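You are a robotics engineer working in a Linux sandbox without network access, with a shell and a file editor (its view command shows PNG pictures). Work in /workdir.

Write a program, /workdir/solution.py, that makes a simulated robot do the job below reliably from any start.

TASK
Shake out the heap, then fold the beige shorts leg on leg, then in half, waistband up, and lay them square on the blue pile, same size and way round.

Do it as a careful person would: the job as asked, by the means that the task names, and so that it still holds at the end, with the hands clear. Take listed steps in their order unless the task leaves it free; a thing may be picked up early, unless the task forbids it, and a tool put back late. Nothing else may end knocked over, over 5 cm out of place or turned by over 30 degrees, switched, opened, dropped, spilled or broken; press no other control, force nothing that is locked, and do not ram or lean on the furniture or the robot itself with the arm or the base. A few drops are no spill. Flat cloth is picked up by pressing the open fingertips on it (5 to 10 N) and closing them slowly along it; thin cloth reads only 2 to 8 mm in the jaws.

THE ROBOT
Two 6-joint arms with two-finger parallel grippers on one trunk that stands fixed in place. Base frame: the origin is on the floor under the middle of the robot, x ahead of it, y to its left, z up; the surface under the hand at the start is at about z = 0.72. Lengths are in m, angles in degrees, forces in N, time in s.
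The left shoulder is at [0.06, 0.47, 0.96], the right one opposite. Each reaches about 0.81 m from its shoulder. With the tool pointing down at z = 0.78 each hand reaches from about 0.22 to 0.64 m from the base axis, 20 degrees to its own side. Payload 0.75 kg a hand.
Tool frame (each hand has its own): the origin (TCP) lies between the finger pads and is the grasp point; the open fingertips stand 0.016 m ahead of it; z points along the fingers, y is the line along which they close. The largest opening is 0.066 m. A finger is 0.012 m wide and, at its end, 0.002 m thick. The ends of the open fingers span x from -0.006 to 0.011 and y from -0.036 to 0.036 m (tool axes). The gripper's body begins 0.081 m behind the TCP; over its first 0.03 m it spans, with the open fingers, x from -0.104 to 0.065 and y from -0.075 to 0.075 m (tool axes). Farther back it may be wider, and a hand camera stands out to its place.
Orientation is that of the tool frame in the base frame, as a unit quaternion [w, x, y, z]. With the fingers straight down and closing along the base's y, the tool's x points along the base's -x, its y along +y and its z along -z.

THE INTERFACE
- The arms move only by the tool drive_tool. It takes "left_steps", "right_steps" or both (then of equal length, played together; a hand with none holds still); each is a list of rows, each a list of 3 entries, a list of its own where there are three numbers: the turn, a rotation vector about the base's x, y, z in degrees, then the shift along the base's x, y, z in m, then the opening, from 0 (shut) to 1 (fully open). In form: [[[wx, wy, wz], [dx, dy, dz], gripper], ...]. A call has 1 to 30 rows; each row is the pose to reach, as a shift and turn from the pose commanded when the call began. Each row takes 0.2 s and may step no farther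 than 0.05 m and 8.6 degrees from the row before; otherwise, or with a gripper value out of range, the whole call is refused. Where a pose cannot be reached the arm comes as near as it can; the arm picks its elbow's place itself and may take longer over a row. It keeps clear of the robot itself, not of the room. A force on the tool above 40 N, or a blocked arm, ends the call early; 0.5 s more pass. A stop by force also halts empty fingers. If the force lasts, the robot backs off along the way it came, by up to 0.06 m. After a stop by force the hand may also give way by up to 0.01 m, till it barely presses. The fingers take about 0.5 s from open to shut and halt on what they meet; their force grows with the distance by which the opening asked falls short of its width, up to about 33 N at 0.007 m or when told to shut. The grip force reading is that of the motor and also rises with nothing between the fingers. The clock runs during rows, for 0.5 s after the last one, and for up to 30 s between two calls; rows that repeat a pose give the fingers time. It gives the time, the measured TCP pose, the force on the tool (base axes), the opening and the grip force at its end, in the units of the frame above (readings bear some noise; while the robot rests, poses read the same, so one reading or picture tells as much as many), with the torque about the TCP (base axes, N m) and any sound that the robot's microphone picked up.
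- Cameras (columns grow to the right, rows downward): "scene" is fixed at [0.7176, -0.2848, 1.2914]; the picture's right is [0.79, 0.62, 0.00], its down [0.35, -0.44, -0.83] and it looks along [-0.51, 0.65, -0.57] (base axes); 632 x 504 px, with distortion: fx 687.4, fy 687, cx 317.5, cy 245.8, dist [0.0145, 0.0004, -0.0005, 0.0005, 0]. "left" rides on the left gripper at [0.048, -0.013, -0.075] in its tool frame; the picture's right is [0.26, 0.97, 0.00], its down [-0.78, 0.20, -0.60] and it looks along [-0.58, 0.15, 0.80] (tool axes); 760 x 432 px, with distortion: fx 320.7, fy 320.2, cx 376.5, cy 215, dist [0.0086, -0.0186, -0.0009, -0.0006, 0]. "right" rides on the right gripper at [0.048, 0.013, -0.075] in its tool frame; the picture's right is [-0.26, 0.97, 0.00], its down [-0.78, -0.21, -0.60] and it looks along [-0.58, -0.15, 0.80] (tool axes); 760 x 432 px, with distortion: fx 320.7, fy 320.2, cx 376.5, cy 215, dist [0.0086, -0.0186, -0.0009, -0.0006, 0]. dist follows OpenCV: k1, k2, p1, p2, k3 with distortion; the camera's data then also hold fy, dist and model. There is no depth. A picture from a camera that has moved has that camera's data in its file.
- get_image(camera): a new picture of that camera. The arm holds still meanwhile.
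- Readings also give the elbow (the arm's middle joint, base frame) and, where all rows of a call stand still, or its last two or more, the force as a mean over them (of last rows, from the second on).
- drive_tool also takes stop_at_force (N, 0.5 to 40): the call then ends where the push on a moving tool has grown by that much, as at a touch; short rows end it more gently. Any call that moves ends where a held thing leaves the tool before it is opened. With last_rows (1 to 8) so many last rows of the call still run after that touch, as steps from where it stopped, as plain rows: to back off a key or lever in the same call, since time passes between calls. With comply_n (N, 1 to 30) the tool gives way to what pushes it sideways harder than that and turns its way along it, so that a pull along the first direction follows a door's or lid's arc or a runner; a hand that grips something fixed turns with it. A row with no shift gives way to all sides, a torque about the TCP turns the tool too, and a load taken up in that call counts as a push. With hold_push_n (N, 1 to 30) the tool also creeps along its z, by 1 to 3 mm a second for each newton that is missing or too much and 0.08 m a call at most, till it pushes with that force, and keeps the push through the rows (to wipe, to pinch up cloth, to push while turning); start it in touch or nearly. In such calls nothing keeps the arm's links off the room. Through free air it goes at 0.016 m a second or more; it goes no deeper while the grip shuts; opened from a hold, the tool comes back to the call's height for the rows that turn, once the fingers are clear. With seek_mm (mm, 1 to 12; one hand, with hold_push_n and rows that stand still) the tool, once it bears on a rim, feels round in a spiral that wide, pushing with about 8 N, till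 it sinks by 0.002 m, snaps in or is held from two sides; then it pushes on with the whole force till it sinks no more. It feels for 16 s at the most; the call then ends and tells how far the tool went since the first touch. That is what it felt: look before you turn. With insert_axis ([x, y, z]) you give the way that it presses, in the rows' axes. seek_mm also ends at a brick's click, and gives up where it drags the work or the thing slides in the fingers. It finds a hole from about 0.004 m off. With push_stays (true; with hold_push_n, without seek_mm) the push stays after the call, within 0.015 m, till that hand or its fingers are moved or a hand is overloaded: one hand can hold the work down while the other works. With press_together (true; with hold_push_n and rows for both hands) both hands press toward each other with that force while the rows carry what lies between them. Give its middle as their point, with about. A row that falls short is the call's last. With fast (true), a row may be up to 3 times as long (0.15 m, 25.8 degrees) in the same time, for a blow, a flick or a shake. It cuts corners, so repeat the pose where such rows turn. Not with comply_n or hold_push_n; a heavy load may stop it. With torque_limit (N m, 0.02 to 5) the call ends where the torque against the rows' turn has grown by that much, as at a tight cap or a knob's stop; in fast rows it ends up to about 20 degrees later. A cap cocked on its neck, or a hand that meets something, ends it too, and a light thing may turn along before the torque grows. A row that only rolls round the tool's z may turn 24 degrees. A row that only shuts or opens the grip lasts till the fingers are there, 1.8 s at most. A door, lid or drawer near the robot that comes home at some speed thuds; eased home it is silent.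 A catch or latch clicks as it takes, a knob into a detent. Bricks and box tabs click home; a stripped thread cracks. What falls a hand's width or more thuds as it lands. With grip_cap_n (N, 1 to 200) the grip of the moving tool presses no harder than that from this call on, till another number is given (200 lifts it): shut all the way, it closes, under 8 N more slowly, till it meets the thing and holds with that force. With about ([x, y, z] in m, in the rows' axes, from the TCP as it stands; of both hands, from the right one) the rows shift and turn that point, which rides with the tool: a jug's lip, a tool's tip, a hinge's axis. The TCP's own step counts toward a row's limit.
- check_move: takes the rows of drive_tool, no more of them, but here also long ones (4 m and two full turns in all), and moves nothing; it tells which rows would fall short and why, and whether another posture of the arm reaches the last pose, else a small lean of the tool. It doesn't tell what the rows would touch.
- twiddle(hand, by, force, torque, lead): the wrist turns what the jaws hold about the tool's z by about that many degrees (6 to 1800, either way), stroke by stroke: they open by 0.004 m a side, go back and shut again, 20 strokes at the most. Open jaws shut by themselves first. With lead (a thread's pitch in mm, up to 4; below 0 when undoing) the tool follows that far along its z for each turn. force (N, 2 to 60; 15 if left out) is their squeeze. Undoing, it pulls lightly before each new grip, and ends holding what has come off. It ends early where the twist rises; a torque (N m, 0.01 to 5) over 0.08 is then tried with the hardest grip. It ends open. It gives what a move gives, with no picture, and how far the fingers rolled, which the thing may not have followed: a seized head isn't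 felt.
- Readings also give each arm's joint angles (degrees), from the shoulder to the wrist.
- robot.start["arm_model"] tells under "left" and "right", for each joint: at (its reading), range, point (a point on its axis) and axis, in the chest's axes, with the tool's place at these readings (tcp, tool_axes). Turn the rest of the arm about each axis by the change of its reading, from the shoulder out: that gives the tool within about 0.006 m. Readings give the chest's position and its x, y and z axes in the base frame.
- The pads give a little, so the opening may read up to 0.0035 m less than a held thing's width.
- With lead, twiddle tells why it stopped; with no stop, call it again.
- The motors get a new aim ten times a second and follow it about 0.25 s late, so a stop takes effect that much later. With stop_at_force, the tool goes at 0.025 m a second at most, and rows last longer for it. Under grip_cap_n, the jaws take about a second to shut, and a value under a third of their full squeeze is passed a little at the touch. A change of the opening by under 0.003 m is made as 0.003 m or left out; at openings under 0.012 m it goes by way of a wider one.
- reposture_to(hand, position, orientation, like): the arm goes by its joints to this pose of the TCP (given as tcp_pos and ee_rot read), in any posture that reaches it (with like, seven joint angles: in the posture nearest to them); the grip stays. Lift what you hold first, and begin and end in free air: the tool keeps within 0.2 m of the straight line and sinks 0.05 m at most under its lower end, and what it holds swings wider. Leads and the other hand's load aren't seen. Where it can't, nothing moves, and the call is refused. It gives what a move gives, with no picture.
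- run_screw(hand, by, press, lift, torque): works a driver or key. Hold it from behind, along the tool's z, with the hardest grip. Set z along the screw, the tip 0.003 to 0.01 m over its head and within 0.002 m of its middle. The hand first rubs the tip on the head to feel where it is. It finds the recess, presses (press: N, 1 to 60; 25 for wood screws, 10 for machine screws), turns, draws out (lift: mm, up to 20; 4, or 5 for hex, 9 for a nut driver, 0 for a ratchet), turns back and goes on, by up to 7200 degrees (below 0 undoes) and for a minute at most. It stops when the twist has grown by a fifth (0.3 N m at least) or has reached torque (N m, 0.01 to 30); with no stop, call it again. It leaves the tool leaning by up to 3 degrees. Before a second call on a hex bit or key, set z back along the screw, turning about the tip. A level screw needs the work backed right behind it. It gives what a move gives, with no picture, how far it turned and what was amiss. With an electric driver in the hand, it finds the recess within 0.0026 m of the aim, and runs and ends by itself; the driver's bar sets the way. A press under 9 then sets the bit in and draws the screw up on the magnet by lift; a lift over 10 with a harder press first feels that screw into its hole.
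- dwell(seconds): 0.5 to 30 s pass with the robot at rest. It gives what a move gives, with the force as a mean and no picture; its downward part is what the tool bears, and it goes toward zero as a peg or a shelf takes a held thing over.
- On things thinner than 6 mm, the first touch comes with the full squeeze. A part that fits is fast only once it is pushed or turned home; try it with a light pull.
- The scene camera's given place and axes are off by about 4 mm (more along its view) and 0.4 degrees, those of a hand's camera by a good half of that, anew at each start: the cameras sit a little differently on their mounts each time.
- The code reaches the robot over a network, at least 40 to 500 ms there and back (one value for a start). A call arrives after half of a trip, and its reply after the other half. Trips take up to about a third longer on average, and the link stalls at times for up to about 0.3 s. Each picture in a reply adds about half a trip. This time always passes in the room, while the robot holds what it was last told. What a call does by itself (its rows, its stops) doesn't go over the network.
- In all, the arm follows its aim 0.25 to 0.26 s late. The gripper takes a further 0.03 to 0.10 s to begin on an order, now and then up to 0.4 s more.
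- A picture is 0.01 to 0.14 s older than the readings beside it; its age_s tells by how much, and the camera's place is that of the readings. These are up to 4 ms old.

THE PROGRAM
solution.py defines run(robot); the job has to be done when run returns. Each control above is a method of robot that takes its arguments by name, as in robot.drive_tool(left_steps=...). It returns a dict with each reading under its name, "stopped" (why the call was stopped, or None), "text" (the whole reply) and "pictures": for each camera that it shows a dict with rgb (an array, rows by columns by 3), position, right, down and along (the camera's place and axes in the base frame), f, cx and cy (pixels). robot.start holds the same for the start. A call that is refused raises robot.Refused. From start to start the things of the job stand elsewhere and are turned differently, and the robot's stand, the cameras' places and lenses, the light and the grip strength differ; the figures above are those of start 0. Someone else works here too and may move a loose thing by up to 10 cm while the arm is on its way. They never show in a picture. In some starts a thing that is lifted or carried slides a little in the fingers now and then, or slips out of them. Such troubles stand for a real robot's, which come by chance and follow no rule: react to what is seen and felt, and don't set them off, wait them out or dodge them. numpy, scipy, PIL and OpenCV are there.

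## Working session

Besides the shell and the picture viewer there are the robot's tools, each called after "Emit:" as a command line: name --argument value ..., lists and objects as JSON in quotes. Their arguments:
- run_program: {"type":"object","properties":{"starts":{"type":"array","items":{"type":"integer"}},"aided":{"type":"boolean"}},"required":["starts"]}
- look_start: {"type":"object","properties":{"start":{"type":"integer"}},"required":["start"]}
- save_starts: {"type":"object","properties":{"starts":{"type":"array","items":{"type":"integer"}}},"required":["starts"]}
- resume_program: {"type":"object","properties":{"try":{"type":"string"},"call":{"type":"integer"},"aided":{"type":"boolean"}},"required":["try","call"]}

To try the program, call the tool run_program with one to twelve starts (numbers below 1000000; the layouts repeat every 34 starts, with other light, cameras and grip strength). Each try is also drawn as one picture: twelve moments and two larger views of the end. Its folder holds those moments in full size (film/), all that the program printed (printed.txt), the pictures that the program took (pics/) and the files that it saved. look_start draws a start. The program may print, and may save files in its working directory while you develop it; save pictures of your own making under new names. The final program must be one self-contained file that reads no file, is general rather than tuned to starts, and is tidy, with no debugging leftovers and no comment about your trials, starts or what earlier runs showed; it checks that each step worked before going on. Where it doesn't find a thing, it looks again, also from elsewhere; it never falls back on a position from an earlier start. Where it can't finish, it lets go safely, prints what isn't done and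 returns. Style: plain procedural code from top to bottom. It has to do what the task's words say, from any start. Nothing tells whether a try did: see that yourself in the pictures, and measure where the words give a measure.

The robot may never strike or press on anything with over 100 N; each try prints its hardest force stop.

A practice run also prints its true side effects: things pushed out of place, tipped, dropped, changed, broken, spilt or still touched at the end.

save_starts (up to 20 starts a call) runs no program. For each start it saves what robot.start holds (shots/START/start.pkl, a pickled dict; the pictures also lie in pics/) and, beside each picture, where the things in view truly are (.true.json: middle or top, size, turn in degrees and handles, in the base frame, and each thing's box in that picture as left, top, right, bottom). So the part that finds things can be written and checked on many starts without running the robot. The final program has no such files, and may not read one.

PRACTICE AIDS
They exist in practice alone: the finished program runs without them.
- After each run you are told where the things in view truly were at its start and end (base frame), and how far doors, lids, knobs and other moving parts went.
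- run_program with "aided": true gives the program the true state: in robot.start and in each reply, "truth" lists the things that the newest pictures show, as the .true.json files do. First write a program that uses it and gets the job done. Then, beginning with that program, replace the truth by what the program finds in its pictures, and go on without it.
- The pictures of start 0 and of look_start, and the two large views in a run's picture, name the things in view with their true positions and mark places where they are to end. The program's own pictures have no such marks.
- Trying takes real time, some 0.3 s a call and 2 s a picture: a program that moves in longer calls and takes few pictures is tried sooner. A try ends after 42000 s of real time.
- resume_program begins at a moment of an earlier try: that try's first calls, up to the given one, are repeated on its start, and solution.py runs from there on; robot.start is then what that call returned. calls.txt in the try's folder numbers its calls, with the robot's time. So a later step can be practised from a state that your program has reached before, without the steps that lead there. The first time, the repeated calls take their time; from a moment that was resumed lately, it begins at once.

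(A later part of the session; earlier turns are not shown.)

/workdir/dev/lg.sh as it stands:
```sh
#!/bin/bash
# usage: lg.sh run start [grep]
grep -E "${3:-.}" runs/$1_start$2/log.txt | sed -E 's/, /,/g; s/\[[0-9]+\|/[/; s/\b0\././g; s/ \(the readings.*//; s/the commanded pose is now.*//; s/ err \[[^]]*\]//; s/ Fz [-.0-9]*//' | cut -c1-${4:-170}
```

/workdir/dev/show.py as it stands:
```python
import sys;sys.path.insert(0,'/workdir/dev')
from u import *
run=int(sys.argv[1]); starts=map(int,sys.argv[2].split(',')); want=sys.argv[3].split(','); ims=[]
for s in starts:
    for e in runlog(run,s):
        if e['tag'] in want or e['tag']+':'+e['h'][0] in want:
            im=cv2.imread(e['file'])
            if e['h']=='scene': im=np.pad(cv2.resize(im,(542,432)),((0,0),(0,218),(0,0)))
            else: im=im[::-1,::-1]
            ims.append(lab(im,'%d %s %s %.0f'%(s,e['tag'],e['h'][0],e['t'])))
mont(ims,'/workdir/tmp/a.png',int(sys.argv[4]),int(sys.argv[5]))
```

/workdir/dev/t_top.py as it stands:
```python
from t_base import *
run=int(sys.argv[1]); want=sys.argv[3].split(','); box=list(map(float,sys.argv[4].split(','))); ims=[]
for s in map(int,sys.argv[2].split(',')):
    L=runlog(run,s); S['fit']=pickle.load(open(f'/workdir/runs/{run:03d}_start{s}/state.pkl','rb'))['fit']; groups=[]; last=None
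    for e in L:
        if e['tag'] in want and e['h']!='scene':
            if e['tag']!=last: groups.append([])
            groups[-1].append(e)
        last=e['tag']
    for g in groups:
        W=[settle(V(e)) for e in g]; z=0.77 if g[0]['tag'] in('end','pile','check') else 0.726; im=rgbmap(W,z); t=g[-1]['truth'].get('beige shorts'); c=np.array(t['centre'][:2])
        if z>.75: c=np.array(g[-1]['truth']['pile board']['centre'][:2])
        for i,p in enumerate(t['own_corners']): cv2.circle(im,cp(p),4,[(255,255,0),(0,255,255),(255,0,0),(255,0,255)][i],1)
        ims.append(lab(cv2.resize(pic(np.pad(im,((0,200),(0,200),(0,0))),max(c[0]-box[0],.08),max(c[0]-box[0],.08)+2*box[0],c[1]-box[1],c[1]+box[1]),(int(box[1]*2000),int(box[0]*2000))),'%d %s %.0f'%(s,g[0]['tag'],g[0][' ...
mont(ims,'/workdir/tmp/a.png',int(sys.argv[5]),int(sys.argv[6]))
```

```bash
cd /workdir; for s in 0 1 6 8 12 14; do echo "== $s"; dev/lg.sh 017 $s "\] (start|hang|side|above|pre|in|got|two|turn|air|airshut|flat|STOPPED|no tool|STACK|folded|VISION|lift right)" 130 | sed -E "s/'TILT.*//"; done
```

```text
== 0
[.0] start 0 {'DRAG': -75,'VEER': 35,'WRISTS': [(125,-35),('air',160,-35),(95,-35)],
[21.7] press left [.532,.157,.737] r [-.5,.9,-.4] w 47.5 g .9
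[31.1] hang W2az -110 H1 -54 H2 29 W2 [-.042,-.127,-.315]
[32.1] hang2 W2az -89 H1 -29 H2 43 W2 [.005,-.134,-.315]
[37.0] STOPPED None [('left ','row 20 (row 20: the arm is stretched; short by .031 m and 8.0 degrees)')]
[45.3] STOPPED stopped in row 15 (left hand): the force on the tool passed its limit at 40 N
[47.8] STOPPED None [('left ','row 3 (row 3: joint 2 at its end (1 is at the shoulder); short by .005 m and .0 degrees)')]
[47.8] hang W2az 154 H1 116 H2 111 W2 [-.196,.101,-.069]
[52.3] side W2az -82 H1 -19 H2 113 W2 [.018,-.103,-.321]
[56.2] side W2az -69 H1 -24 H2 98 W2 [.042,-.109,-.316]
[58.2] side W2az -50 H1 -5 H2 82 W2 [.076,-.094,-.317]
[59.9] STOPPED None [('right',"row 1 (row 1: the arm can't take that pose from this posture; short by .04 m and 7.0 degrees)")]
[59.9] above W2az -54 H1 -5 H2 81 W2 [.067,-.095,-.319]
[59.9] air -41.661 [.427,.021,1.056] [-.467,.867,-.174]
[62.1] pre W2az -56 H1 -8 H2 81 W2 [.066,-.099,-.318]
[63.6] in W2az -50 H1 -6 H2 81 W2 [.07,-.087,-.321]
[68.2] airshut right [.425,.018,1.042] r [.3,.3,2.0] w 2.0 g 13.9
[69.1] got W2az -51 H1 27 H2 105 W2 [.116,-.15,-.271]
[71.1] STOPPED None [('right','row 6 (row 6: joint 6 at its end (1 is at the shoulder); short by .007 m and 18.0 degrees)')]
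[71.1] two W2az -73 H1 53 H2 163 W2 [.049,-.15,-.19]
[72.2] STOPPED None [('right','row 1 (row 1: joint 6 at its end (1 is at the shoulder); short by .01 m and 21.0 degrees)')]
[73.0] STOPPED None [('right','row 1 (row 1: joint 6 at its end (1 is at the shoulder); short by .023 m and 21.0 degrees)')]
[73.9] STOPPED None [('right','row 1 (row 1: joint 6 at its end (1 is at the shoulder); short by .098 m and 1.0 degrees)')]
[74.8] STOPPED None [('right','row 1 (row 1: joint 6 at its end (1 is at the shoulder); short by .022 m and 23.0 degrees)')]
[77.4] STOPPED None [('right','row 8 (row 8: the arm is stretched; short by .023 m and .0 degrees)')]
[78.4] STOPPED None [('right','row 2 (row 2: joint 6 at its end (1 is at the shoulder); short by .004 m and 5.0 degrees)')]
[78.4] flat [.292,.141] [.308,-.015] .348
[82.0] STOPPED None [('right','row 13 (row 13: joint 4 at its end (1 is at the shoulder); short by .031 m and 7.0 degrees)')]
[82.9] STOPPED None [('right','row 1 (row 1: joint 4 at its end (1 is at the shoulder); short by .035 m and 8.0 degrees)')]
[82.9] VISION WRONG [.405,-.096]
[83.8] STOPPED None [('right','row 1 (row 1: joint 4 at its end (1 is at the shoulder); short by .031 m and 8.0 degrees)')]
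[84.9] STOPPED None [('right','row 1 (row 1: joint 4 at its end (1 is at the shoulder); short by .059 m and 15.0 degrees)')]
[84.9] VISION WRONG [.391,-.08]
[85.9] STOPPED None [('right','row 1 (row 1: joint 4 at its end (1 is at the shoulder); short by .018 m and 6.0 degrees)')]
[86.8] STOPPED None [('right','row 1 (row 1: joint 4 at its end (1 is at the shoulder); short by .044 m and 12.0 degrees)')]
[86.8] VISION WRONG [.392,-.079]
[91.8] press left [.465,.216,.736] r [-.8,.9,-.1] w 47.9 g .1
[96.7] STOPPED None [('right','row 1 (row 1: joint 4 at its end (1 is at the shoulder); short by .007 m and 3.0 degrees)')]
[98.2] hang W2az -82 H1 -152 H2 -112 W2 [.023,-.176,-.003]
[99.3] hang2 W2az -82 H1 -152 H2 -112 W2 [.023,-.176,-.003]
[102.5] STOPPED None [('left ','row 12 (row 12: the arm is stretched; short by .011 m and 3.0 degrees)')]
[103.3] STOPPED None [('right','row 1 (row 1: joint 4 at its end (1 is at the shoulder); short by .015 m and 11.0 degrees)')]
[104.2] STOPPED None [('right','row 1 (row 1: joint 4 at its end (1 is at the shoulder); short by .024 m and 16.0 degrees)')]
[105.2] STOPPED None [('right','row 1 (row 1: joint 4 at its end (1 is at the shoulder); short by .017 m and 10.0 degrees)')]
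[109.2] hang W2az 119 H1 -92 H2 112 W2 [.023,.041,-.578]
[111.7] side W2az -159 H1 -37 H2 -140 W2 [-.067,-.011,-.579]
[113.8] STOPPED None [('right','row 7 (row 7: joint 6 at its end (1 is at the shoulder); short by .001 m and 3.0 degrees)')]
[113.8] side W2az 156 H1 -73 H2 -166 W2 [-.017,.059,-.579]
[115.1] STOPPED None [('right','row 1 (row 1: joint 6 at its end (1 is at the shoulder); short by .034 m and 18.0 degrees)')]
[115.1] side W2az 168 H1 -67 H2 -158 W2 [-.02,.041,-.582]
[116.0] STOPPED None [('right','row 1 (row 1: joint 6 at its end (1 is at the shoulder); short by .016 m and 22.0 degrees)')]
[116.0] above W2az 168 H1 -66 H2 -169 W2 [-.021,.021,-.583]
[117.3] STOPPED None [('right','row 3 (row 3: joint 4 at its end (1 is at the shoulder); short by .053 m and 17.0 degrees)')]
[119.5] hang W2az 156 H1 -72 H2 -162 W2 [-.026,.044,-.582]
[120.6] hang2 W2az 159 H1 -72 H2 -161 W2 [-.018,.038,-.584]
[125.9] STOPPED None [('left ',"row 21 (row 21: the arm can't take that pose from this posture; short by .041 m and 11.0 degrees)"
[126.7] STOPPED None [('right','row 1 (row 1: joint 4 at its end (1 is at the shoulder); short by .013 m and 11.0 degrees)')]
[127.6] STOPPED None [('right','row 1 (row 1: joint 4 at its end (1 is at the shoulder); short by .023 m and 16.0 degrees)')]
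== 1
[.0] start 1 {'DRAG': -58,'VEER': 35,'WRISTS': [(95,-35),('air',130,-30),(70,-10)],
[23.3] press left [.333,.048,.739] r [.6,-.5,.1] w 48.1 g .1
[32.5] hang W2az -157 H1 -60 H2 75 W2 [-.107,-.047,-.32]
[33.6] hang2 W2az -170 H1 -65 H2 52 W2 [-.108,-.026,-.323]
[47.9] press right [.377,.08,.74] r [-.4,-1.2,.3] w 66.1 g .0
[51.4] lift right [.378,.098,.76] r [.2,.3,-.1] w 3.8 g 15.0
[68.1] flat [.274,.35] [.295,.0] .894
[75.3] press left [.288,.327,.739] r [1.0,.6,.3] w 66.1 g .1
[93.3] STOPPED stopped in row 4 (left hand): the force on the tool passed its limit at 48 N
[93.3] press left [.302,.162,.745] r [.0,.0,.0] w 66.1 g .0
[93.3] press right [.305,.026,.744] r [.0,.0,.0] w 66.1 g .1
[97.0] lift right [.327,.023,.779] r [-1.0,1.3,.6] w 6.1 g 25.6
[111.4] folded left [.498,.187,.759] r [.6,.0,.3] w 3.8 g 14.3
[111.4] folded right [.498,.05,.759] r [-.9,.2,.6] w 6.4 g 14.0
[113.2] STOPPED stopped in row 6 (right hand): the force on the tool passed its limit at 40 N
[114.4] STOPPED stopped in row 2 (right hand): the force on the tool passed its limit at 56 N
[115.7] STOPPED stopped in row 3 (right hand): the force on the tool passed its limit at 42 N
== 6
[.0] start 6 {'DRAG': -75,'VEER': 70,'WRISTS': [(70,-10),('air',160,-35),(125,-35)],
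[34.3] press left [.33,.15,.738] r [.6,-.2,.0] w 47.3 g .2
[45.0] hang W2az -134 H1 -93 H2 28 W2 [-.09,-.091,-.313]
[47.0] hang2 W2az -139 H1 -95 H2 38 W2 [-.096,-.081,-.313]
[56.4] no tool {'right': array([.387,.136])}
[58.9] no tool {'right': array([.384,.138])}
[67.2] hang W2az -79 H1 -11 H2 109 W2 [.022,-.116,-.322]
[70.2] side W2az -68 H1 -22 H2 62 W2 [.054,-.131,-.313]
[75.1] side W2az -73 H1 -22 H2 96 W2 [.038,-.124,-.318]
[77.6] side W2az -62 H1 -21 H2 86 W2 [.057,-.109,-.32]
[80.7] STOPPED None [('right',"row 1 (row 1: the arm can't take that pose from this posture; short by .043 m and 7.0 degrees)")]
[80.7] above W2az -62 H1 -20 H2 86 W2 [.056,-.108,-.321]
[80.7] air -50.176 [.416,.011,1.046] [-.49,.854,-.174]
[83.8] pre W2az -62 H1 -20 H2 86 W2 [.056,-.108,-.321]
[86.3] in W2az -57 H1 -13 H2 86 W2 [.059,-.093,-.325]
[91.5] airshut right [.415,.01,1.048] r [-.0,1.4,1.2] w 2.0 g 19.5
[92.9] got W2az -54 H1 -21 H2 124 W2 [.107,-.151,-.279]
[95.6] STOPPED None [('right','row 5 (row 5: joint 6 at its end (1 is at the shoulder); short by .002 m and 5.0 degrees)')]
[95.6] two W2az -74 H1 -6 H2 150 W2 [.045,-.15,-.213]
[97.3] STOPPED None [('right','row 1 (row 1: joint 6 at its end (1 is at the shoulder); short by .012 m and 22.0 degrees)')]
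[98.6] STOPPED None [('right','row 1 (row 1: joint 6 at its end (1 is at the shoulder); short by .023 m and 23.0 degrees)')]
[99.8] STOPPED None [('right','row 1 (row 1: joint 6 at its end (1 is at the shoulder); short by .097 m and 2.0 degrees)')]
[101.7] STOPPED None [('right','row 1 (row 1: joint 6 at its end (1 is at the shoulder); short by .02 m and 22.0 degrees)')]
[104.3] STOPPED None [('right','row 8 (row 8: joint 5 at its end (1 is at the shoulder); short by .019 m and .0 degrees)')]
[105.8] STOPPED None [('right','row 2 (row 2: joint 6 at its end (1 is at the shoulder); short by .004 m and 4.0 degrees)')]
[105.8] flat [.318,.24] [.337,-.059] .468
== 8
[.0] start 8 {'DRAG': -58,'VEER': 70,'WRISTS': [(125,-35),('air',130,-30),(95,-35)],
[21.4] press left [.533,.105,.739] r [-.5,.9,.3] w 47.5 g 1.1
[32.5] hang W2az -115 H1 -34 H2 40 W2 [-.064,-.126,-.312]
[33.5] hang2 W2az -110 H1 -22 H2 50 W2 [-.052,-.127,-.314]
[47.9] press right [.35,.097,.738] r [-.2,-.6,-.1] w 66.1 g .0
[49.5] STOPPED stopped in row 6 (right hand): the force on the tool passed its limit at 40 N
[51.0] lift right [.353,.117,.768] r [.8,.9,-.3] w 3.4 g 15.5
[68.0] flat [.297,.286] [.302,-.066] .809
[75.2] press left [.308,.263,.738] r [1.0,.8,.1] w 66.1 g .1
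[93.3] press left [.318,.096,.741] r [-1.3,-1.3,1.5] w 65.7 g .1
[93.3] press right [.318,-.04,.744] r [1.2,-1.6,-1.4] w 65.4 g .1
[97.4] lift right [.335,-.043,.777] r [-.0,-.0,.1] w 6.1 g 12.3
[110.6] folded left [.501,.119,.754] r [-.3,-.7,.4] w 6.8 g 15.5
[110.6] folded right [.5,-.014,.752] r [-.1,-.6,-.2] w 6.1 g 12.6
[119.1] folded [.418,.007,.323,.28,-1.169]
[126.3] press left [.29,.102,.741] r [1.0,1.2,-.2] w 65.7 g .8
[150.9] STOPPED stopped in row 5 (left hand): the force on the tool passed its limit at 40 N
[150.9] press left [.267,.437,.779] r [.0,.0,.0] w 65.0 g .1
== 12
[.0] start 12 {'DRAG': -75,'VEER': 35,'WRISTS': [(95,-35),('air',160,-35),(70,-10)],
[21.6] press left [.531,.061,.734] r [-.6,.9,.0] w 47.8 g .0
[31.8] hang W2az 129 H1 -164 H2 -102 W2 [-.073,.074,-.307]
[32.9] hang2 W2az 114 H1 -157 H2 -94 W2 [-.046,.08,-.312]
[43.7] STOPPED None [('right','row 7 (row 7: the arm would meet the other arm; short by .012 m and 19.0 degrees)')]
[44.3] STOPPED stopped in row 1 (right hand): the arm was blocked (arm near the other arm); 
[46.8] STOPPED stopped in row 9 (left hand): the force on the tool passed its limit at 40 N
[48.4] STOPPED None [('left ','row 1 (row 1: joint 2 at its end (1 is at the shoulder); short by .039 m and .0 degrees)')]
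[48.4] hang W2az 143 H1 106 H2 99 W2 [-.215,.147,-.082]
[52.7] side W2az -41 H1 66 H2 126 W2 [.063,-.07,-.31]
[56.6] side W2az -51 H1 53 H2 109 W2 [.062,-.092,-.306]
[58.7] STOPPED None [('right',"row 2 (row 2: the arm can't take that pose from this posture; short by .046 m and 11.0 degrees)")]
[58.7] side W2az -33 H1 55 H2 99 W2 [.096,-.074,-.306]
[60.9] STOPPED None [('right','row 7 (row 7: joint 6 at its end (1 is at the shoulder); short by .005 m and 12.0 degrees)')]
[60.9] above W2az -38 H1 57 H2 104 W2 [.088,-.081,-.307]
[60.9] turn -99.306 (60.694240466689166,-35.0)
[64.2] above W2az -52 H1 31 H2 72 W2 [.066,-.106,-.305]
[64.2] air -40.374 [.418,.006,1.056] [-.487,.856,-.174]
[66.9] pre W2az -56 H1 28 H2 67 W2 [.057,-.109,-.305]
[68.4] in W2az -56 H1 28 H2 67 W2 [.057,-.108,-.306]
[73.1] airshut right [.411,.003,1.049] r [-.4,-2.0,1.7] w 1.9 g 13.4
[74.1] got W2az -56 H1 46 H2 111 W2 [.101,-.177,-.259]
[75.8] STOPPED None [('right','row 5 (row 5: joint 6 at its end (1 is at the shoulder); short by .003 m and 7.0 degrees)')]
[75.8] two W2az -71 H1 87 H2 153 W2 [.05,-.167,-.199]
[77.1] STOPPED None [('right','row 1 (row 1: joint 6 at its end (1 is at the shoulder); short by .01 m and 22.0 degrees)')]
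[77.8] STOPPED None [('right','row 1 (row 1: joint 6 at its end (1 is at the shoulder); short by .021 m and 21.0 degrees)')]
[78.7] STOPPED None [('right','row 1 (row 1: joint 6 at its end (1 is at the shoulder); short by .093 m and 1.0 degrees)')]
[79.7] STOPPED None [('right','row 1 (row 1: joint 6 at its end (1 is at the shoulder); short by .022 m and 22.0 degrees)')]
[83.4] STOPPED None [('right','row 3 (row 3: joint 6 at its end (1 is at the shoulder); short by .012 m and 16.0 degrees)')]
[83.4] flat [.324,.242] [.455,-.064] .285
[86.4] STOPPED None [('right','row 11 (row 11: joint 4 at its end (1 is at the shoulder); short by .029 m and 7.0 degrees)')]
[87.3] STOPPED None [('right','row 1 (row 1: joint 4 at its end (1 is at the shoulder); short by .011 m and 3.0 degrees)')]
[87.3] VISION WRONG [.378,-.089]
[88.2] STOPPED None [('right','row 1 (row 1: joint 4 at its end (1 is at the shoulder); short by .011 m and 4.0 degrees)')]
[89.1] STOPPED None [('right','row 1 (row 1: joint 4 at its end (1 is at the shoulder); short by .007 m and 3.0 degrees)')]
[89.1] VISION WRONG [.378,-.09]
[90.0] STOPPED None [('right','row 1 (row 1: joint 4 at its end (1 is at the shoulder); short by .006 m and 3.0 degrees)')]
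[90.9] STOPPED None [('right','row 1 (row 1: joint 4 at its end (1 is at the shoulder); short by .007 m and 3.0 degrees)')]
[90.9] VISION WRONG [.38,-.089]
[91.8] STOPPED None [('right','row 1 (row 1: joint 4 at its end (1 is at the shoulder); short by .005 m and 3.0 degrees)')]
[92.7] STOPPED None [('right','row 1 (row 1: joint 4 at its end (1 is at the shoulder); short by .005 m and 3.0 degrees)')]
[92.7] VISION WRONG [.381,-.089]
== 14
[.0] start 14 {'DRAG': -58,'VEER': 35,'WRISTS': [(70,-10),('air',130,-30),(125,-35)],
[25.1] press left [.383,.056,.739] r [1.0,-.7,.0] w 47.8 g .1
[35.1] hang W2az 173 H1 -73 H2 105 W2 [-.088,-.02,-.325]
[36.4] hang2 W2az 164 H1 -73 H2 105 W2 [-.083,-.01,-.327]
[44.5] no tool {'right': array([.376,.116])}
[46.1] no tool {'right': array([.379,.113])}
[49.8] STOPPED stopped in row 15 (left hand): the force on the tool passed its limit at 40 N
[51.5] hang W2az 154 H1 109 H2 132 W2 [-.259,.095,-.119]
[55.5] side W2az 148 H1 -151 H2 95 W2 [-.111,.035,-.322]
[59.6] side W2az 162 H1 -109 H2 77 W2 [-.1,.006,-.33]
[61.3] side W2az -175 H1 -83 H2 87 W2 [-.097,-.026,-.333]
[63.1] STOPPED None [('right',"row 1 (row 1: the arm can't take that pose from this posture; short by .046 m and 8.0 degrees)")]
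[63.1] above W2az -179 H1 -89 H2 87 W2 [-.099,-.02,-.333]
[63.1] air -167.226 [.295,.064,1.04] [.916,.208,-.342]
[65.6] STOPPED None [('right','row 8 (row 8: joint 4,6 at its end (1 is at the shoulder); short by .011 m and 17.0 degrees)')]
[65.6] pre W2az 173 H1 -92 H2 86 W2 [-.097,-.011,-.332]
[66.6] STOPPED None [('right','row 1 (row 1: joint 4,6 at its end (1 is at the shoulder); short by .018 m and .0 degrees)')]
[66.6] in W2az 168 H1 -98 H2 86 W2 [-.098,-.004,-.332]
[71.0] airshut right [.142,.001,1.072] r [.0,-.1,-.1] w .0 g 5.4
[72.7] STOPPED None [('right','row 3 (row 3: joint 4,6 at its end (1 is at the shoulder); short by .012 m and 1.0 degrees)')]
[72.7] pre W2az 171 H1 -94 H2 86 W2 [-.097,-.008,-.333]
[72.7] air 183.193 [.294,.074,1.038] [.983,.055,-.174]
[73.7] STOPPED None [('right','row 1 (row 1: joint 4,6 at its end (1 is at the shoulder); short by .02 m and 21.0 degrees)')]
[73.7] pre W2az 169 H1 -96 H2 86 W2 [-.097,-.005,-.333]
[74.7] STOPPED None [('right','row 1 (row 1: joint 4,6 at its end (1 is at the shoulder); short by .018 m and .0 degrees)')]
[74.7] in W2az 171 H1 -94 H2 86 W2 [-.097,-.008,-.333]
[78.9] airshut right [.159,.022,1.072] r [-.0,-.0,-.0] w .0 g 25.9
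[80.8] pre W2az 170 H1 -95 H2 85 W2 [-.097,-.007,-.333]
[80.8] air 182.407 [.293,.076,1.039] [.984,.041,-.174]
[81.8] STOPPED None [('right','row 1 (row 1: joint 4,6 at its end (1 is at the shoulder); short by .021 m and 22.0 degrees)')]
[81.8] pre W2az 170 H1 -95 H2 85 W2 [-.097,-.007,-.333]
[82.9] STOPPED None [('right','row 1 (row 1: joint 4,6 at its end (1 is at the shoulder); short by .022 m and 1.0 degrees)')]
[82.9] in W2az 170 H1 -95 H2 85 W2 [-.097,-.007,-.333]
[87.1] airshut right [.184,.074,1.057] r [-.1,.0,.0] w .0 g 25.6
[88.9] pre W2az 170 H1 -96 H2 85 W2 [-.096,-.006,-.334]
[90.2] STOPPED None [('right','row 2 (row 2: joint 4 at its end (1 is at the shoulder); short by .102 m and 20.0 degrees)')]
[92.6] hang W2az 175 H1 -98 H2 81 W2 [-.102,-.012,-.332]
[93.8] hang2 W2az 165 H1 -94 H2 81 W2 [-.092,-.001,-.333]
[99.5] STOPPED None [('right','row 1 (row 1: joint 4,6 at its end (1 is at the shoulder); short by .008 m and 12.0 degrees)')]
[99.5] no tool {'right': array([.347,.101])}
[100.6] STOPPED None [('right','row 1 (row 1: joint 4,6 at its end (1 is at the shoulder); short by .017 m and 23.0 degrees)')]
[100.6] no tool {'right': array([.348,.101])}
```

```bash
cd /workdir/dev; python3 t_top.py 17 0,1,6,8,12,14,10,21,3,5,17,27 fan 0.25,0.33 5 380
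```

```text
(no output)
```

View /workdir/tmp/a.png

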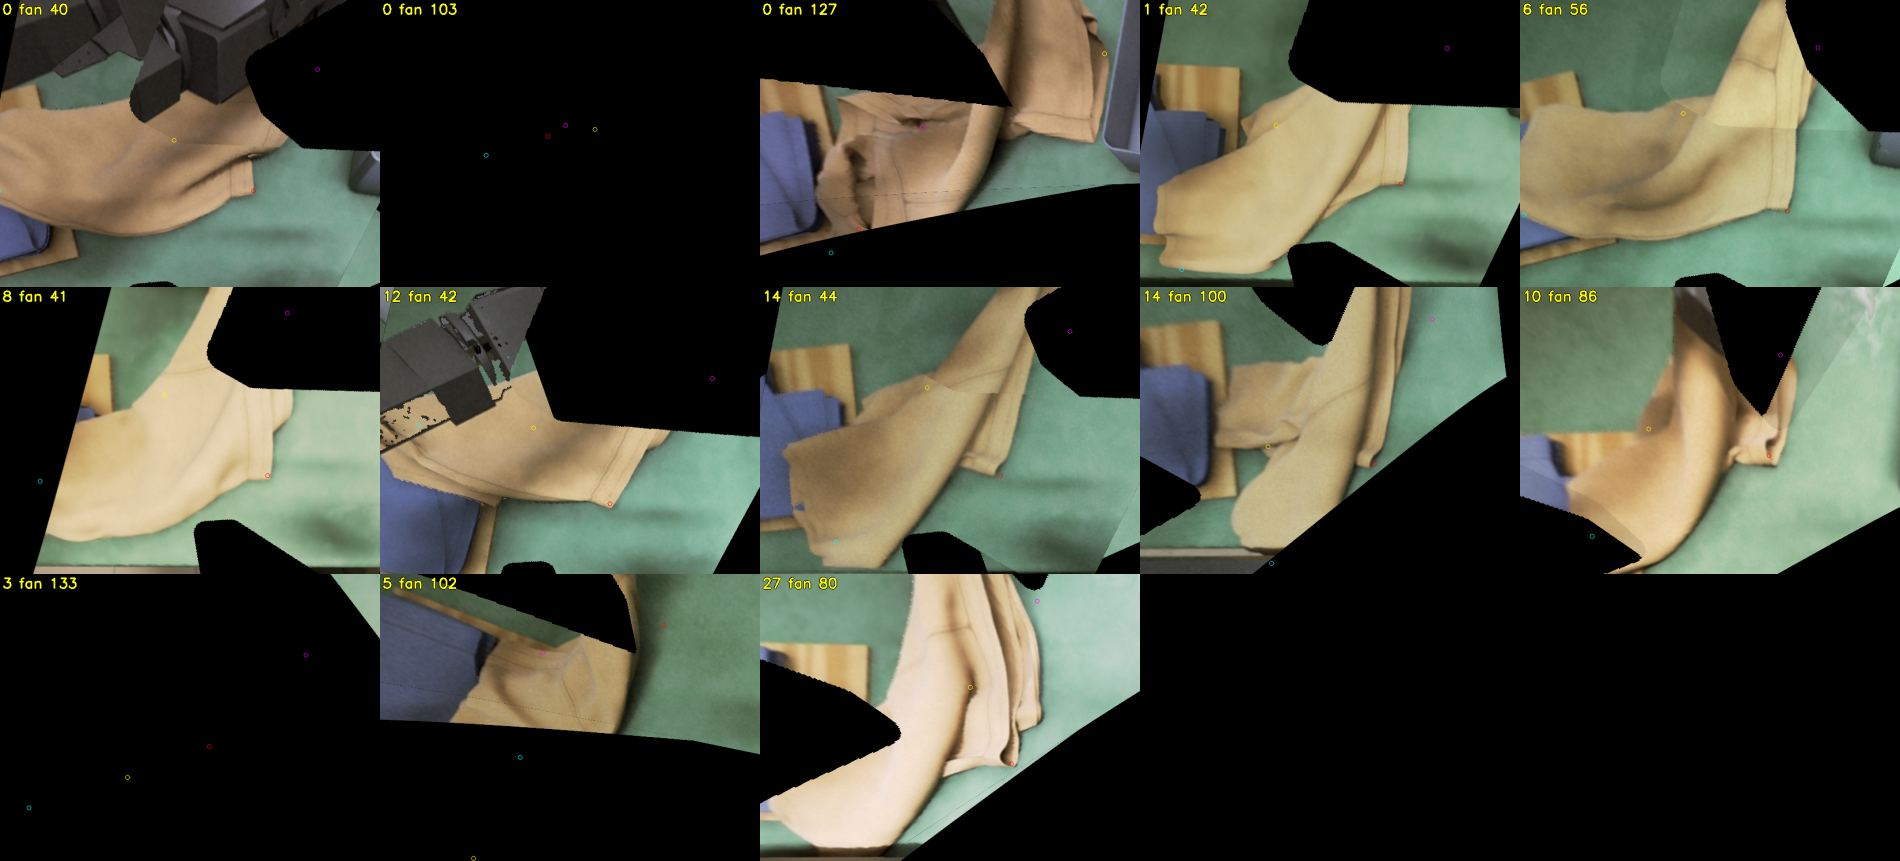

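```bash
cd /workdir; for s in 0 1 6 8 12 14 10 27; do echo "== $s $(dev/lg.sh 017 $s '\] survey' 40)"; dev/lg.sh 017 $s "TRUTH fan|corner \*" 140 | grep -v "span .0$" | head -3 | sed 's/neck.*//'; done; for s in 10 21 3 5 17 27; do echo "== $s"; dev/lg.sh 017 $s "\] (airshut|flat|no tool|STACK|folded \[|STOPPED stop)" 110; done; cd dev; python3 t_top.py 17 1,8,17,21,3 flat,leg,folded,end,check 0.28,0.36 5 380
```

```text
== 0 [9.4] survey .18 [-.12,.342] [.409,.543,
[40.4]   TRUTH fan [[.51,.183,.721],[.421,.488,.774],[.422,.045,.724],[.634,-.067,.861]] 
[40.4]    corner * [.416,.043] 95 round 3.3 runs [.088,.062] span .275
[41.7]   TRUTH fan [[.51,.183,.721],[.421,.488,.774],[.422,.045,.724],[.634,-.066,.86]] 
== 1 [9.5] survey .136 [-.106,.359] [.406,.53
[41.6]   TRUTH fan [[.464,.299,.722],[.212,.463,.739],[.362,.082,.725],[.599,.002,.84]] 
[41.6]    corner * [.361,.078] 102 round 3.0 runs [.146,.058] span .305
== 6 [15.7] survey .135 [-.006,.43] [.403,.63
[56.4]   TRUTH fan [[.533,.316,.722],[.355,.593,.775],[.362,.135,.727],[.647,.082,.857]] 
[56.4]    corner * [.366,.134] 104 round 3.4 runs [.108,.06] span .321
[58.9]   TRUTH fan [[.533,.316,.722],[.355,.593,.775],[.362,.135,.727],[.648,.082,.857]] 
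== 8 [9.2] survey .183 [-.174,.356] [.387,.53
[41.4]   TRUTH fan [[.483,.276,.721],[.333,.492,.761],[.343,.098,.723],[.626,.064,.851]] 
[41.4]    corner * [.336,.095] 98 round 3.2 runs [.112,.046] span .333
== 12 [9.3] survey .182 [-.17,.225] [.396,.42,
[41.5]   TRUTH fan [[.506,.187,.722],[.511,.386,.762],[.374,.054,.723],[.592,-.124,.853]] 
[41.5]    corner * [.366,.051] 107 round 2.9 runs [.204,.082] span .305
[44.3]   TRUTH fan [[.506,.187,.722],[.511,.386,.762],[.374,.054,.723],[.592,-.124,.852]] 
== 14 [10.5] survey .188 [-.112,.337] [.41,.51
[44.5]   TRUTH fan [[.512,.236,.722],[.243,.394,.721],[.358,.108,.743],[.61,-.013,.834]] 
[44.5]    corner * [.357,.122] 109 round 3.1 runs [.062,.07] span .327
[46.1]   TRUTH fan [[.512,.235,.722],[.243,.393,.721],[.358,.108,.743],[.61,-.013,.834]] 
== 10 [10.0] survey .18 [-.156,.299] [.412,.46
[86.5]   TRUTH fan [[.572,.272,.722],[.384,.37,.762],[.526,.063,.756],[.701,.043,.913]] 
[86.5]    corner * [.506,.05] 101 round 3.7 runs [.076,.082] span .265
[87.6]   TRUTH fan [[.572,.272,.722],[.385,.37,.762],[.526,.063,.756],[.701,.043,.912]] 
== 27 [9.2] survey .147 [-.18,.363] [.382,.534
[80.1]   TRUTH fan [[.462,.18,.721],[.148,.441,.722],[.329,.109,.756],[.612,.065,.857]] 
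[80.1]    corner * [.325,.1] 101 round 2.6 runs [.074,.122] span .337
[81.8]   TRUTH fan [[.462,.18,.721],[.148,.441,.722],[.329,.109,.756],[.612,.064,.857]] 
== 10
[51.5] airshut right [.295,.07,1.035] r [.2,.6,-.7] w .0 g .0
[63.9] airshut right [.297,.088,1.036] r [.0,.1,-.3] w .0 g 4.7
[71.7] airshut right [.276,.048,1.046] r [-.1,-.3,.0] w .0 g 4.7
[91.0] STOPPED stopped in row 5 (left hand): the force on the tool passed its limit at 50 N
== 21
[64.7] airshut right [.35,-.001,1.03] r [-.5,.8,.6] w 1.9 g 13.7
[91.4] flat [.271,.354] [.259,.009] .794
[120.1] flat [.298,.39] [.273,.03] .85
[142.8] no tool {'left': array([.297,.193]),'right': array([.287,.055])}
[144.6] no tool {'left': array([.297,.195]),'right': array([.287,.055])}
[146.3] no tool {'left': array([.297,.195]),'right': array([.287,.055])}
== 3
[53.7] airshut right [.345,.018,1.026] r [.8,.2,-.9] w 1.9 g 14.0
[66.3] flat [.574,.237] [.544,-.137] .285
[110.8] airshut right [.293,-.107,1.073] r [-.1,-.1,-.1] w .0 g 26.1
[119.6] airshut right [.329,.061,1.048] r [-.2,.3,-.1] w .0 g 20.1
[155.3] airshut right [.306,.051,1.119] r [-.0,-.0,.0] w .0 g 19.4
[163.8] airshut right [.261,.061,1.128] r [-.2,-1.1,-.1] w .0 g 19.4
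[171.8] airshut right [.256,.061,1.136] r [-.1,-.6,-.3] w .0 g 25.5
== 5
[53.9] airshut right [.406,-.007,1.054] r [-.3,1.2,.8] w 2.1 g 13.0
[64.4] flat [.282,.165] [.304,-.04] .474
== 17
[52.1] airshut right [.312,-.007,1.06] r [-.3,.1,-.1] w 2.0 g 13.0
[72.2] flat [.282,.22] [.308,-.127] .747
[97.2] flat [.29,.222] [.294,-.144] .842
[129.9] STACK FAILED
[175.7] folded [.402,-.022,.431,.286,40.173]
[206.1] STOPPED stopped in row 4 (left hand): the force on the tool passed its limit at 52 N
== 27
[51.1] airshut right [.29,.075,1.024] r [.1,-.0,-.4] w .0 g 19.5
[60.0] airshut right [.297,.086,1.033] r [-.4,-.8,1.9] w .0 g 18.7
[68.4] airshut right [.257,.05,1.038] r [.0,-.0,.1] w .0 g 19.4
[100.3] airshut right [.296,.037,1.098] r [-.1,-.2,-.0] w .0 g 18.8
[108.6] airshut right [.28,.064,1.105] r [.1,.2,-.3] w .0 g 20.5
[117.2] airshut right [.261,.065,1.111] r [.0,.6,-.3] w .0 g 18.4
```

View /workdir/tmp/a.png

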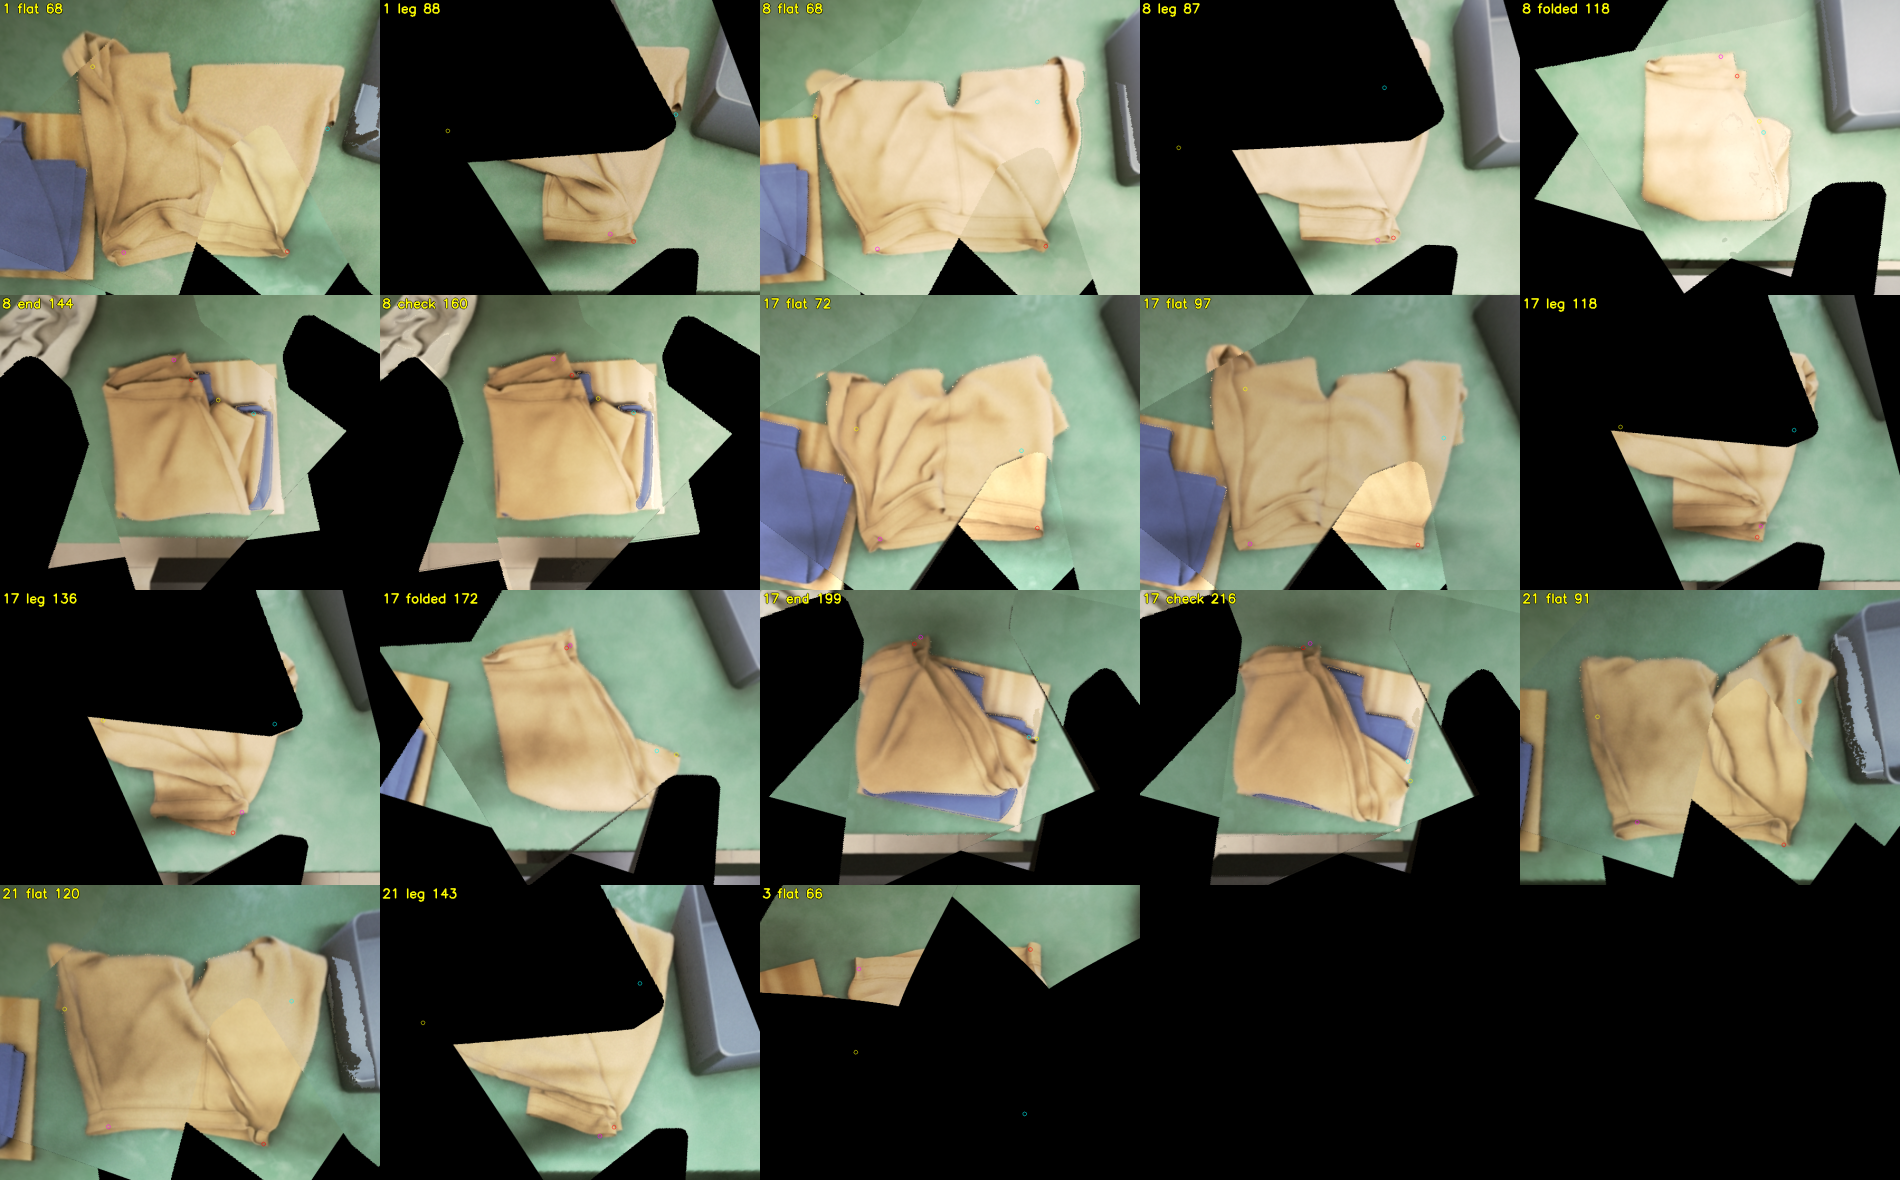

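```bash
cd /workdir; dev/lg.sh 017 8 "." 230 | sed -n '/\[93.3\]/,$p' | grep -vE "track|low |shake" ; dev/lg.sh 017 8 "start" 400;  dev/lg.sh 017 17 "\] start" 400; python3 dev/show.py 17 8,17,1 spread,half,z,carry,end,pile 5 380
```

```text
[93.3] press left [.318,.096,.741] r [-1.3,-1.3,1.5] w 65.7 g .1
[93.3] press right [.318,-.04,.744] r [1.2,-1.6,-1.4] w 65.4 g .1
[95.3] shut left [.336,.095,.743] r [-.4,-.7,.3] w 8.0 g 18.2
[95.3] shut right [.333,-.037,.747] r [.2,-1.1,-.9] w 8.0 g 24.3
[97.4] lift left [.337,.1,.776] r [-.0,-.0,-.2] w 6.5 g 15.2
[97.4] lift right [.335,-.043,.777] r [-.0,-.0,.1] w 6.1 g 12.3
[98.3]   TRUTH stack [[.455,.34,.724],[.57,-.047,.721],[.326,-.062,.81],[.332,-.027,.832]] neck [.338,.098,.806] top .844 open .42  
[103.3]   TRUTH half [[.499,-.05,.858],[.407,-.074,.809],[.404,-.112,1.277],[.404,-.085,1.309]] neck [.436,.023,1.302] top 1.323 open .1  
[107.5]   TRUTH z [[.446,-.072,.725],[.422,-.08,.721],[.208,-.058,.927],[.215,-.028,.955]] neck [.241,.083,.945] top .968 open .25  
[110.6] folded left [.501,.119,.754] r [-.3,-.7,.4] w 6.8 g 15.5
[110.6] folded right [.5,-.014,.752] r [-.1,-.6,-.2] w 6.1 g 12.6
[116.0] pile [.389,.532,.277,.31,2.726] {'name': 'folded blue shorts','centre': [.391,.533,.752],'size': [.317,.278,.016],'yaw': -85.0,'tilt': 0,'foot_top_z': [.744,.76]}
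[119.1] folded [.418,.007,.323,.28,-1.169]
[119.1]   TRUTH folded [[.447,-.074,.721],[.426,-.082,.721],[.533,-.032,.752],[.57,-.001,.731]] neck [.539,.122,.73] top .768 open .3  [[.304,.15,.732],[.274,-.11,.73],[.582,-.018,.725],[.551,.143,.736]]
[126.3] press left [.29,.102,.741] r [1.0,1.2,-.2] w 65.7 g .8
[128.8] shut left [.303,.103,.744] r [.0,.4,1.0] w 9.5 g 25.2
[130.8] lift left [.305,.112,.773] r [-1.1,-1.3,.2] w 6.8 g 12.3
[130.8] draw [.274,.146] [.305,.112] [.276,.647] 137.067
[133.8]   TRUTH carry [[.319,.144,.722],[.302,.164,.721],[.4,.092,.753],[.445,.071,.731]] neck [.539,.157,.731] top .789 open .28  
[135.7]   TRUTH carry [[.435,.3,.721],[.398,.296,.721],[.517,.269,.751],[.561,.258,.731]] neck [.637,.361,.73] top .808 open .27  
[138.8] placed left [.277,.642,.787] r [.0,.8,1.2] w 7.2 g 13.4
[145.5]   TRUTH end [[.474,.486,.773],[.448,.419,.762],[.512,.537,.795],[.55,.57,.762]] neck [.497,.684,.77] top .802 open .3  [[.266,.68,.774],[.266,.431,.786],[.447,.402,.774],[.504,.705,.773]]
[145.5] fix -135 [.261,.43] [.268,.399]
[150.9] STOPPED stopped in row 5 (left hand): the force on the tool passed its limit at 40 N
[150.9] press left [.267,.437,.779] r [.0,.0,.0] w 65.0 g .1
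[152.9] shut left [.28,.455,.781] r [.5,.5,.9] w 8.4 g 14.9
[154.5] lift left [.28,.456,.824] r [.7,.6,1.0] w 8.4 g 14.7
[161.3]   TRUTH end [[.476,.486,.773],[.45,.419,.762],[.513,.532,.795],[.551,.57,.762]] neck [.496,.683,.772] top .799 open .3  [[.264,.673,.777],[.273,.419,.789],[.449,.402,.774],[.529,.683,.767]]
[161.3] fix 45 [.517,.688] [.513,.687]
[163.9]   TRUTH end [[.476,.486,.773],[.45,.419,.762],[.513,.532,.795],[.551,.57,.762]] neck [.496,.683,.772] top .799 open .3  [[.264,.673,.777],[.273,.419,.789],[.449,.402,.774],[.529,.683,.767]]
[168.5] slide0 left [.361,.559,.789] r [-.3,-.3,.7] w 65.7 g .0
[170.3] slide1 left [.394,.56,.789] r [-.3,.3,1.3] w 65.7 g .0
[175.6]   TRUTH end [[.477,.486,.773],[.45,.419,.762],[.521,.536,.793],[.552,.571,.756]] neck [.497,.684,.77] top .803 open .29  [[.268,.674,.779],[.295,.414,.765],[.569,.555,.753],[.504,.705,.774]]
[.0] start 8 {'DRAG': -58,'VEER': 70,'WRISTS': [(125,-35),('air',130,-30),(95,-35)],'TILT': 9,'SPLAY': .025,'FLING': .22,'GRAB': 'fold','LIFT': .06,'STEER': 0}
[.0] start 17 {'DRAG': -75,'VEER': 70,'WRISTS': [('air',160,-35),(95,-35),('air',130,-30)],'TILT': 15,'SPLAY': .025,'FLING': .22,'GRAB': 'edge','LIFT': .09,'STEER': 6}
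```

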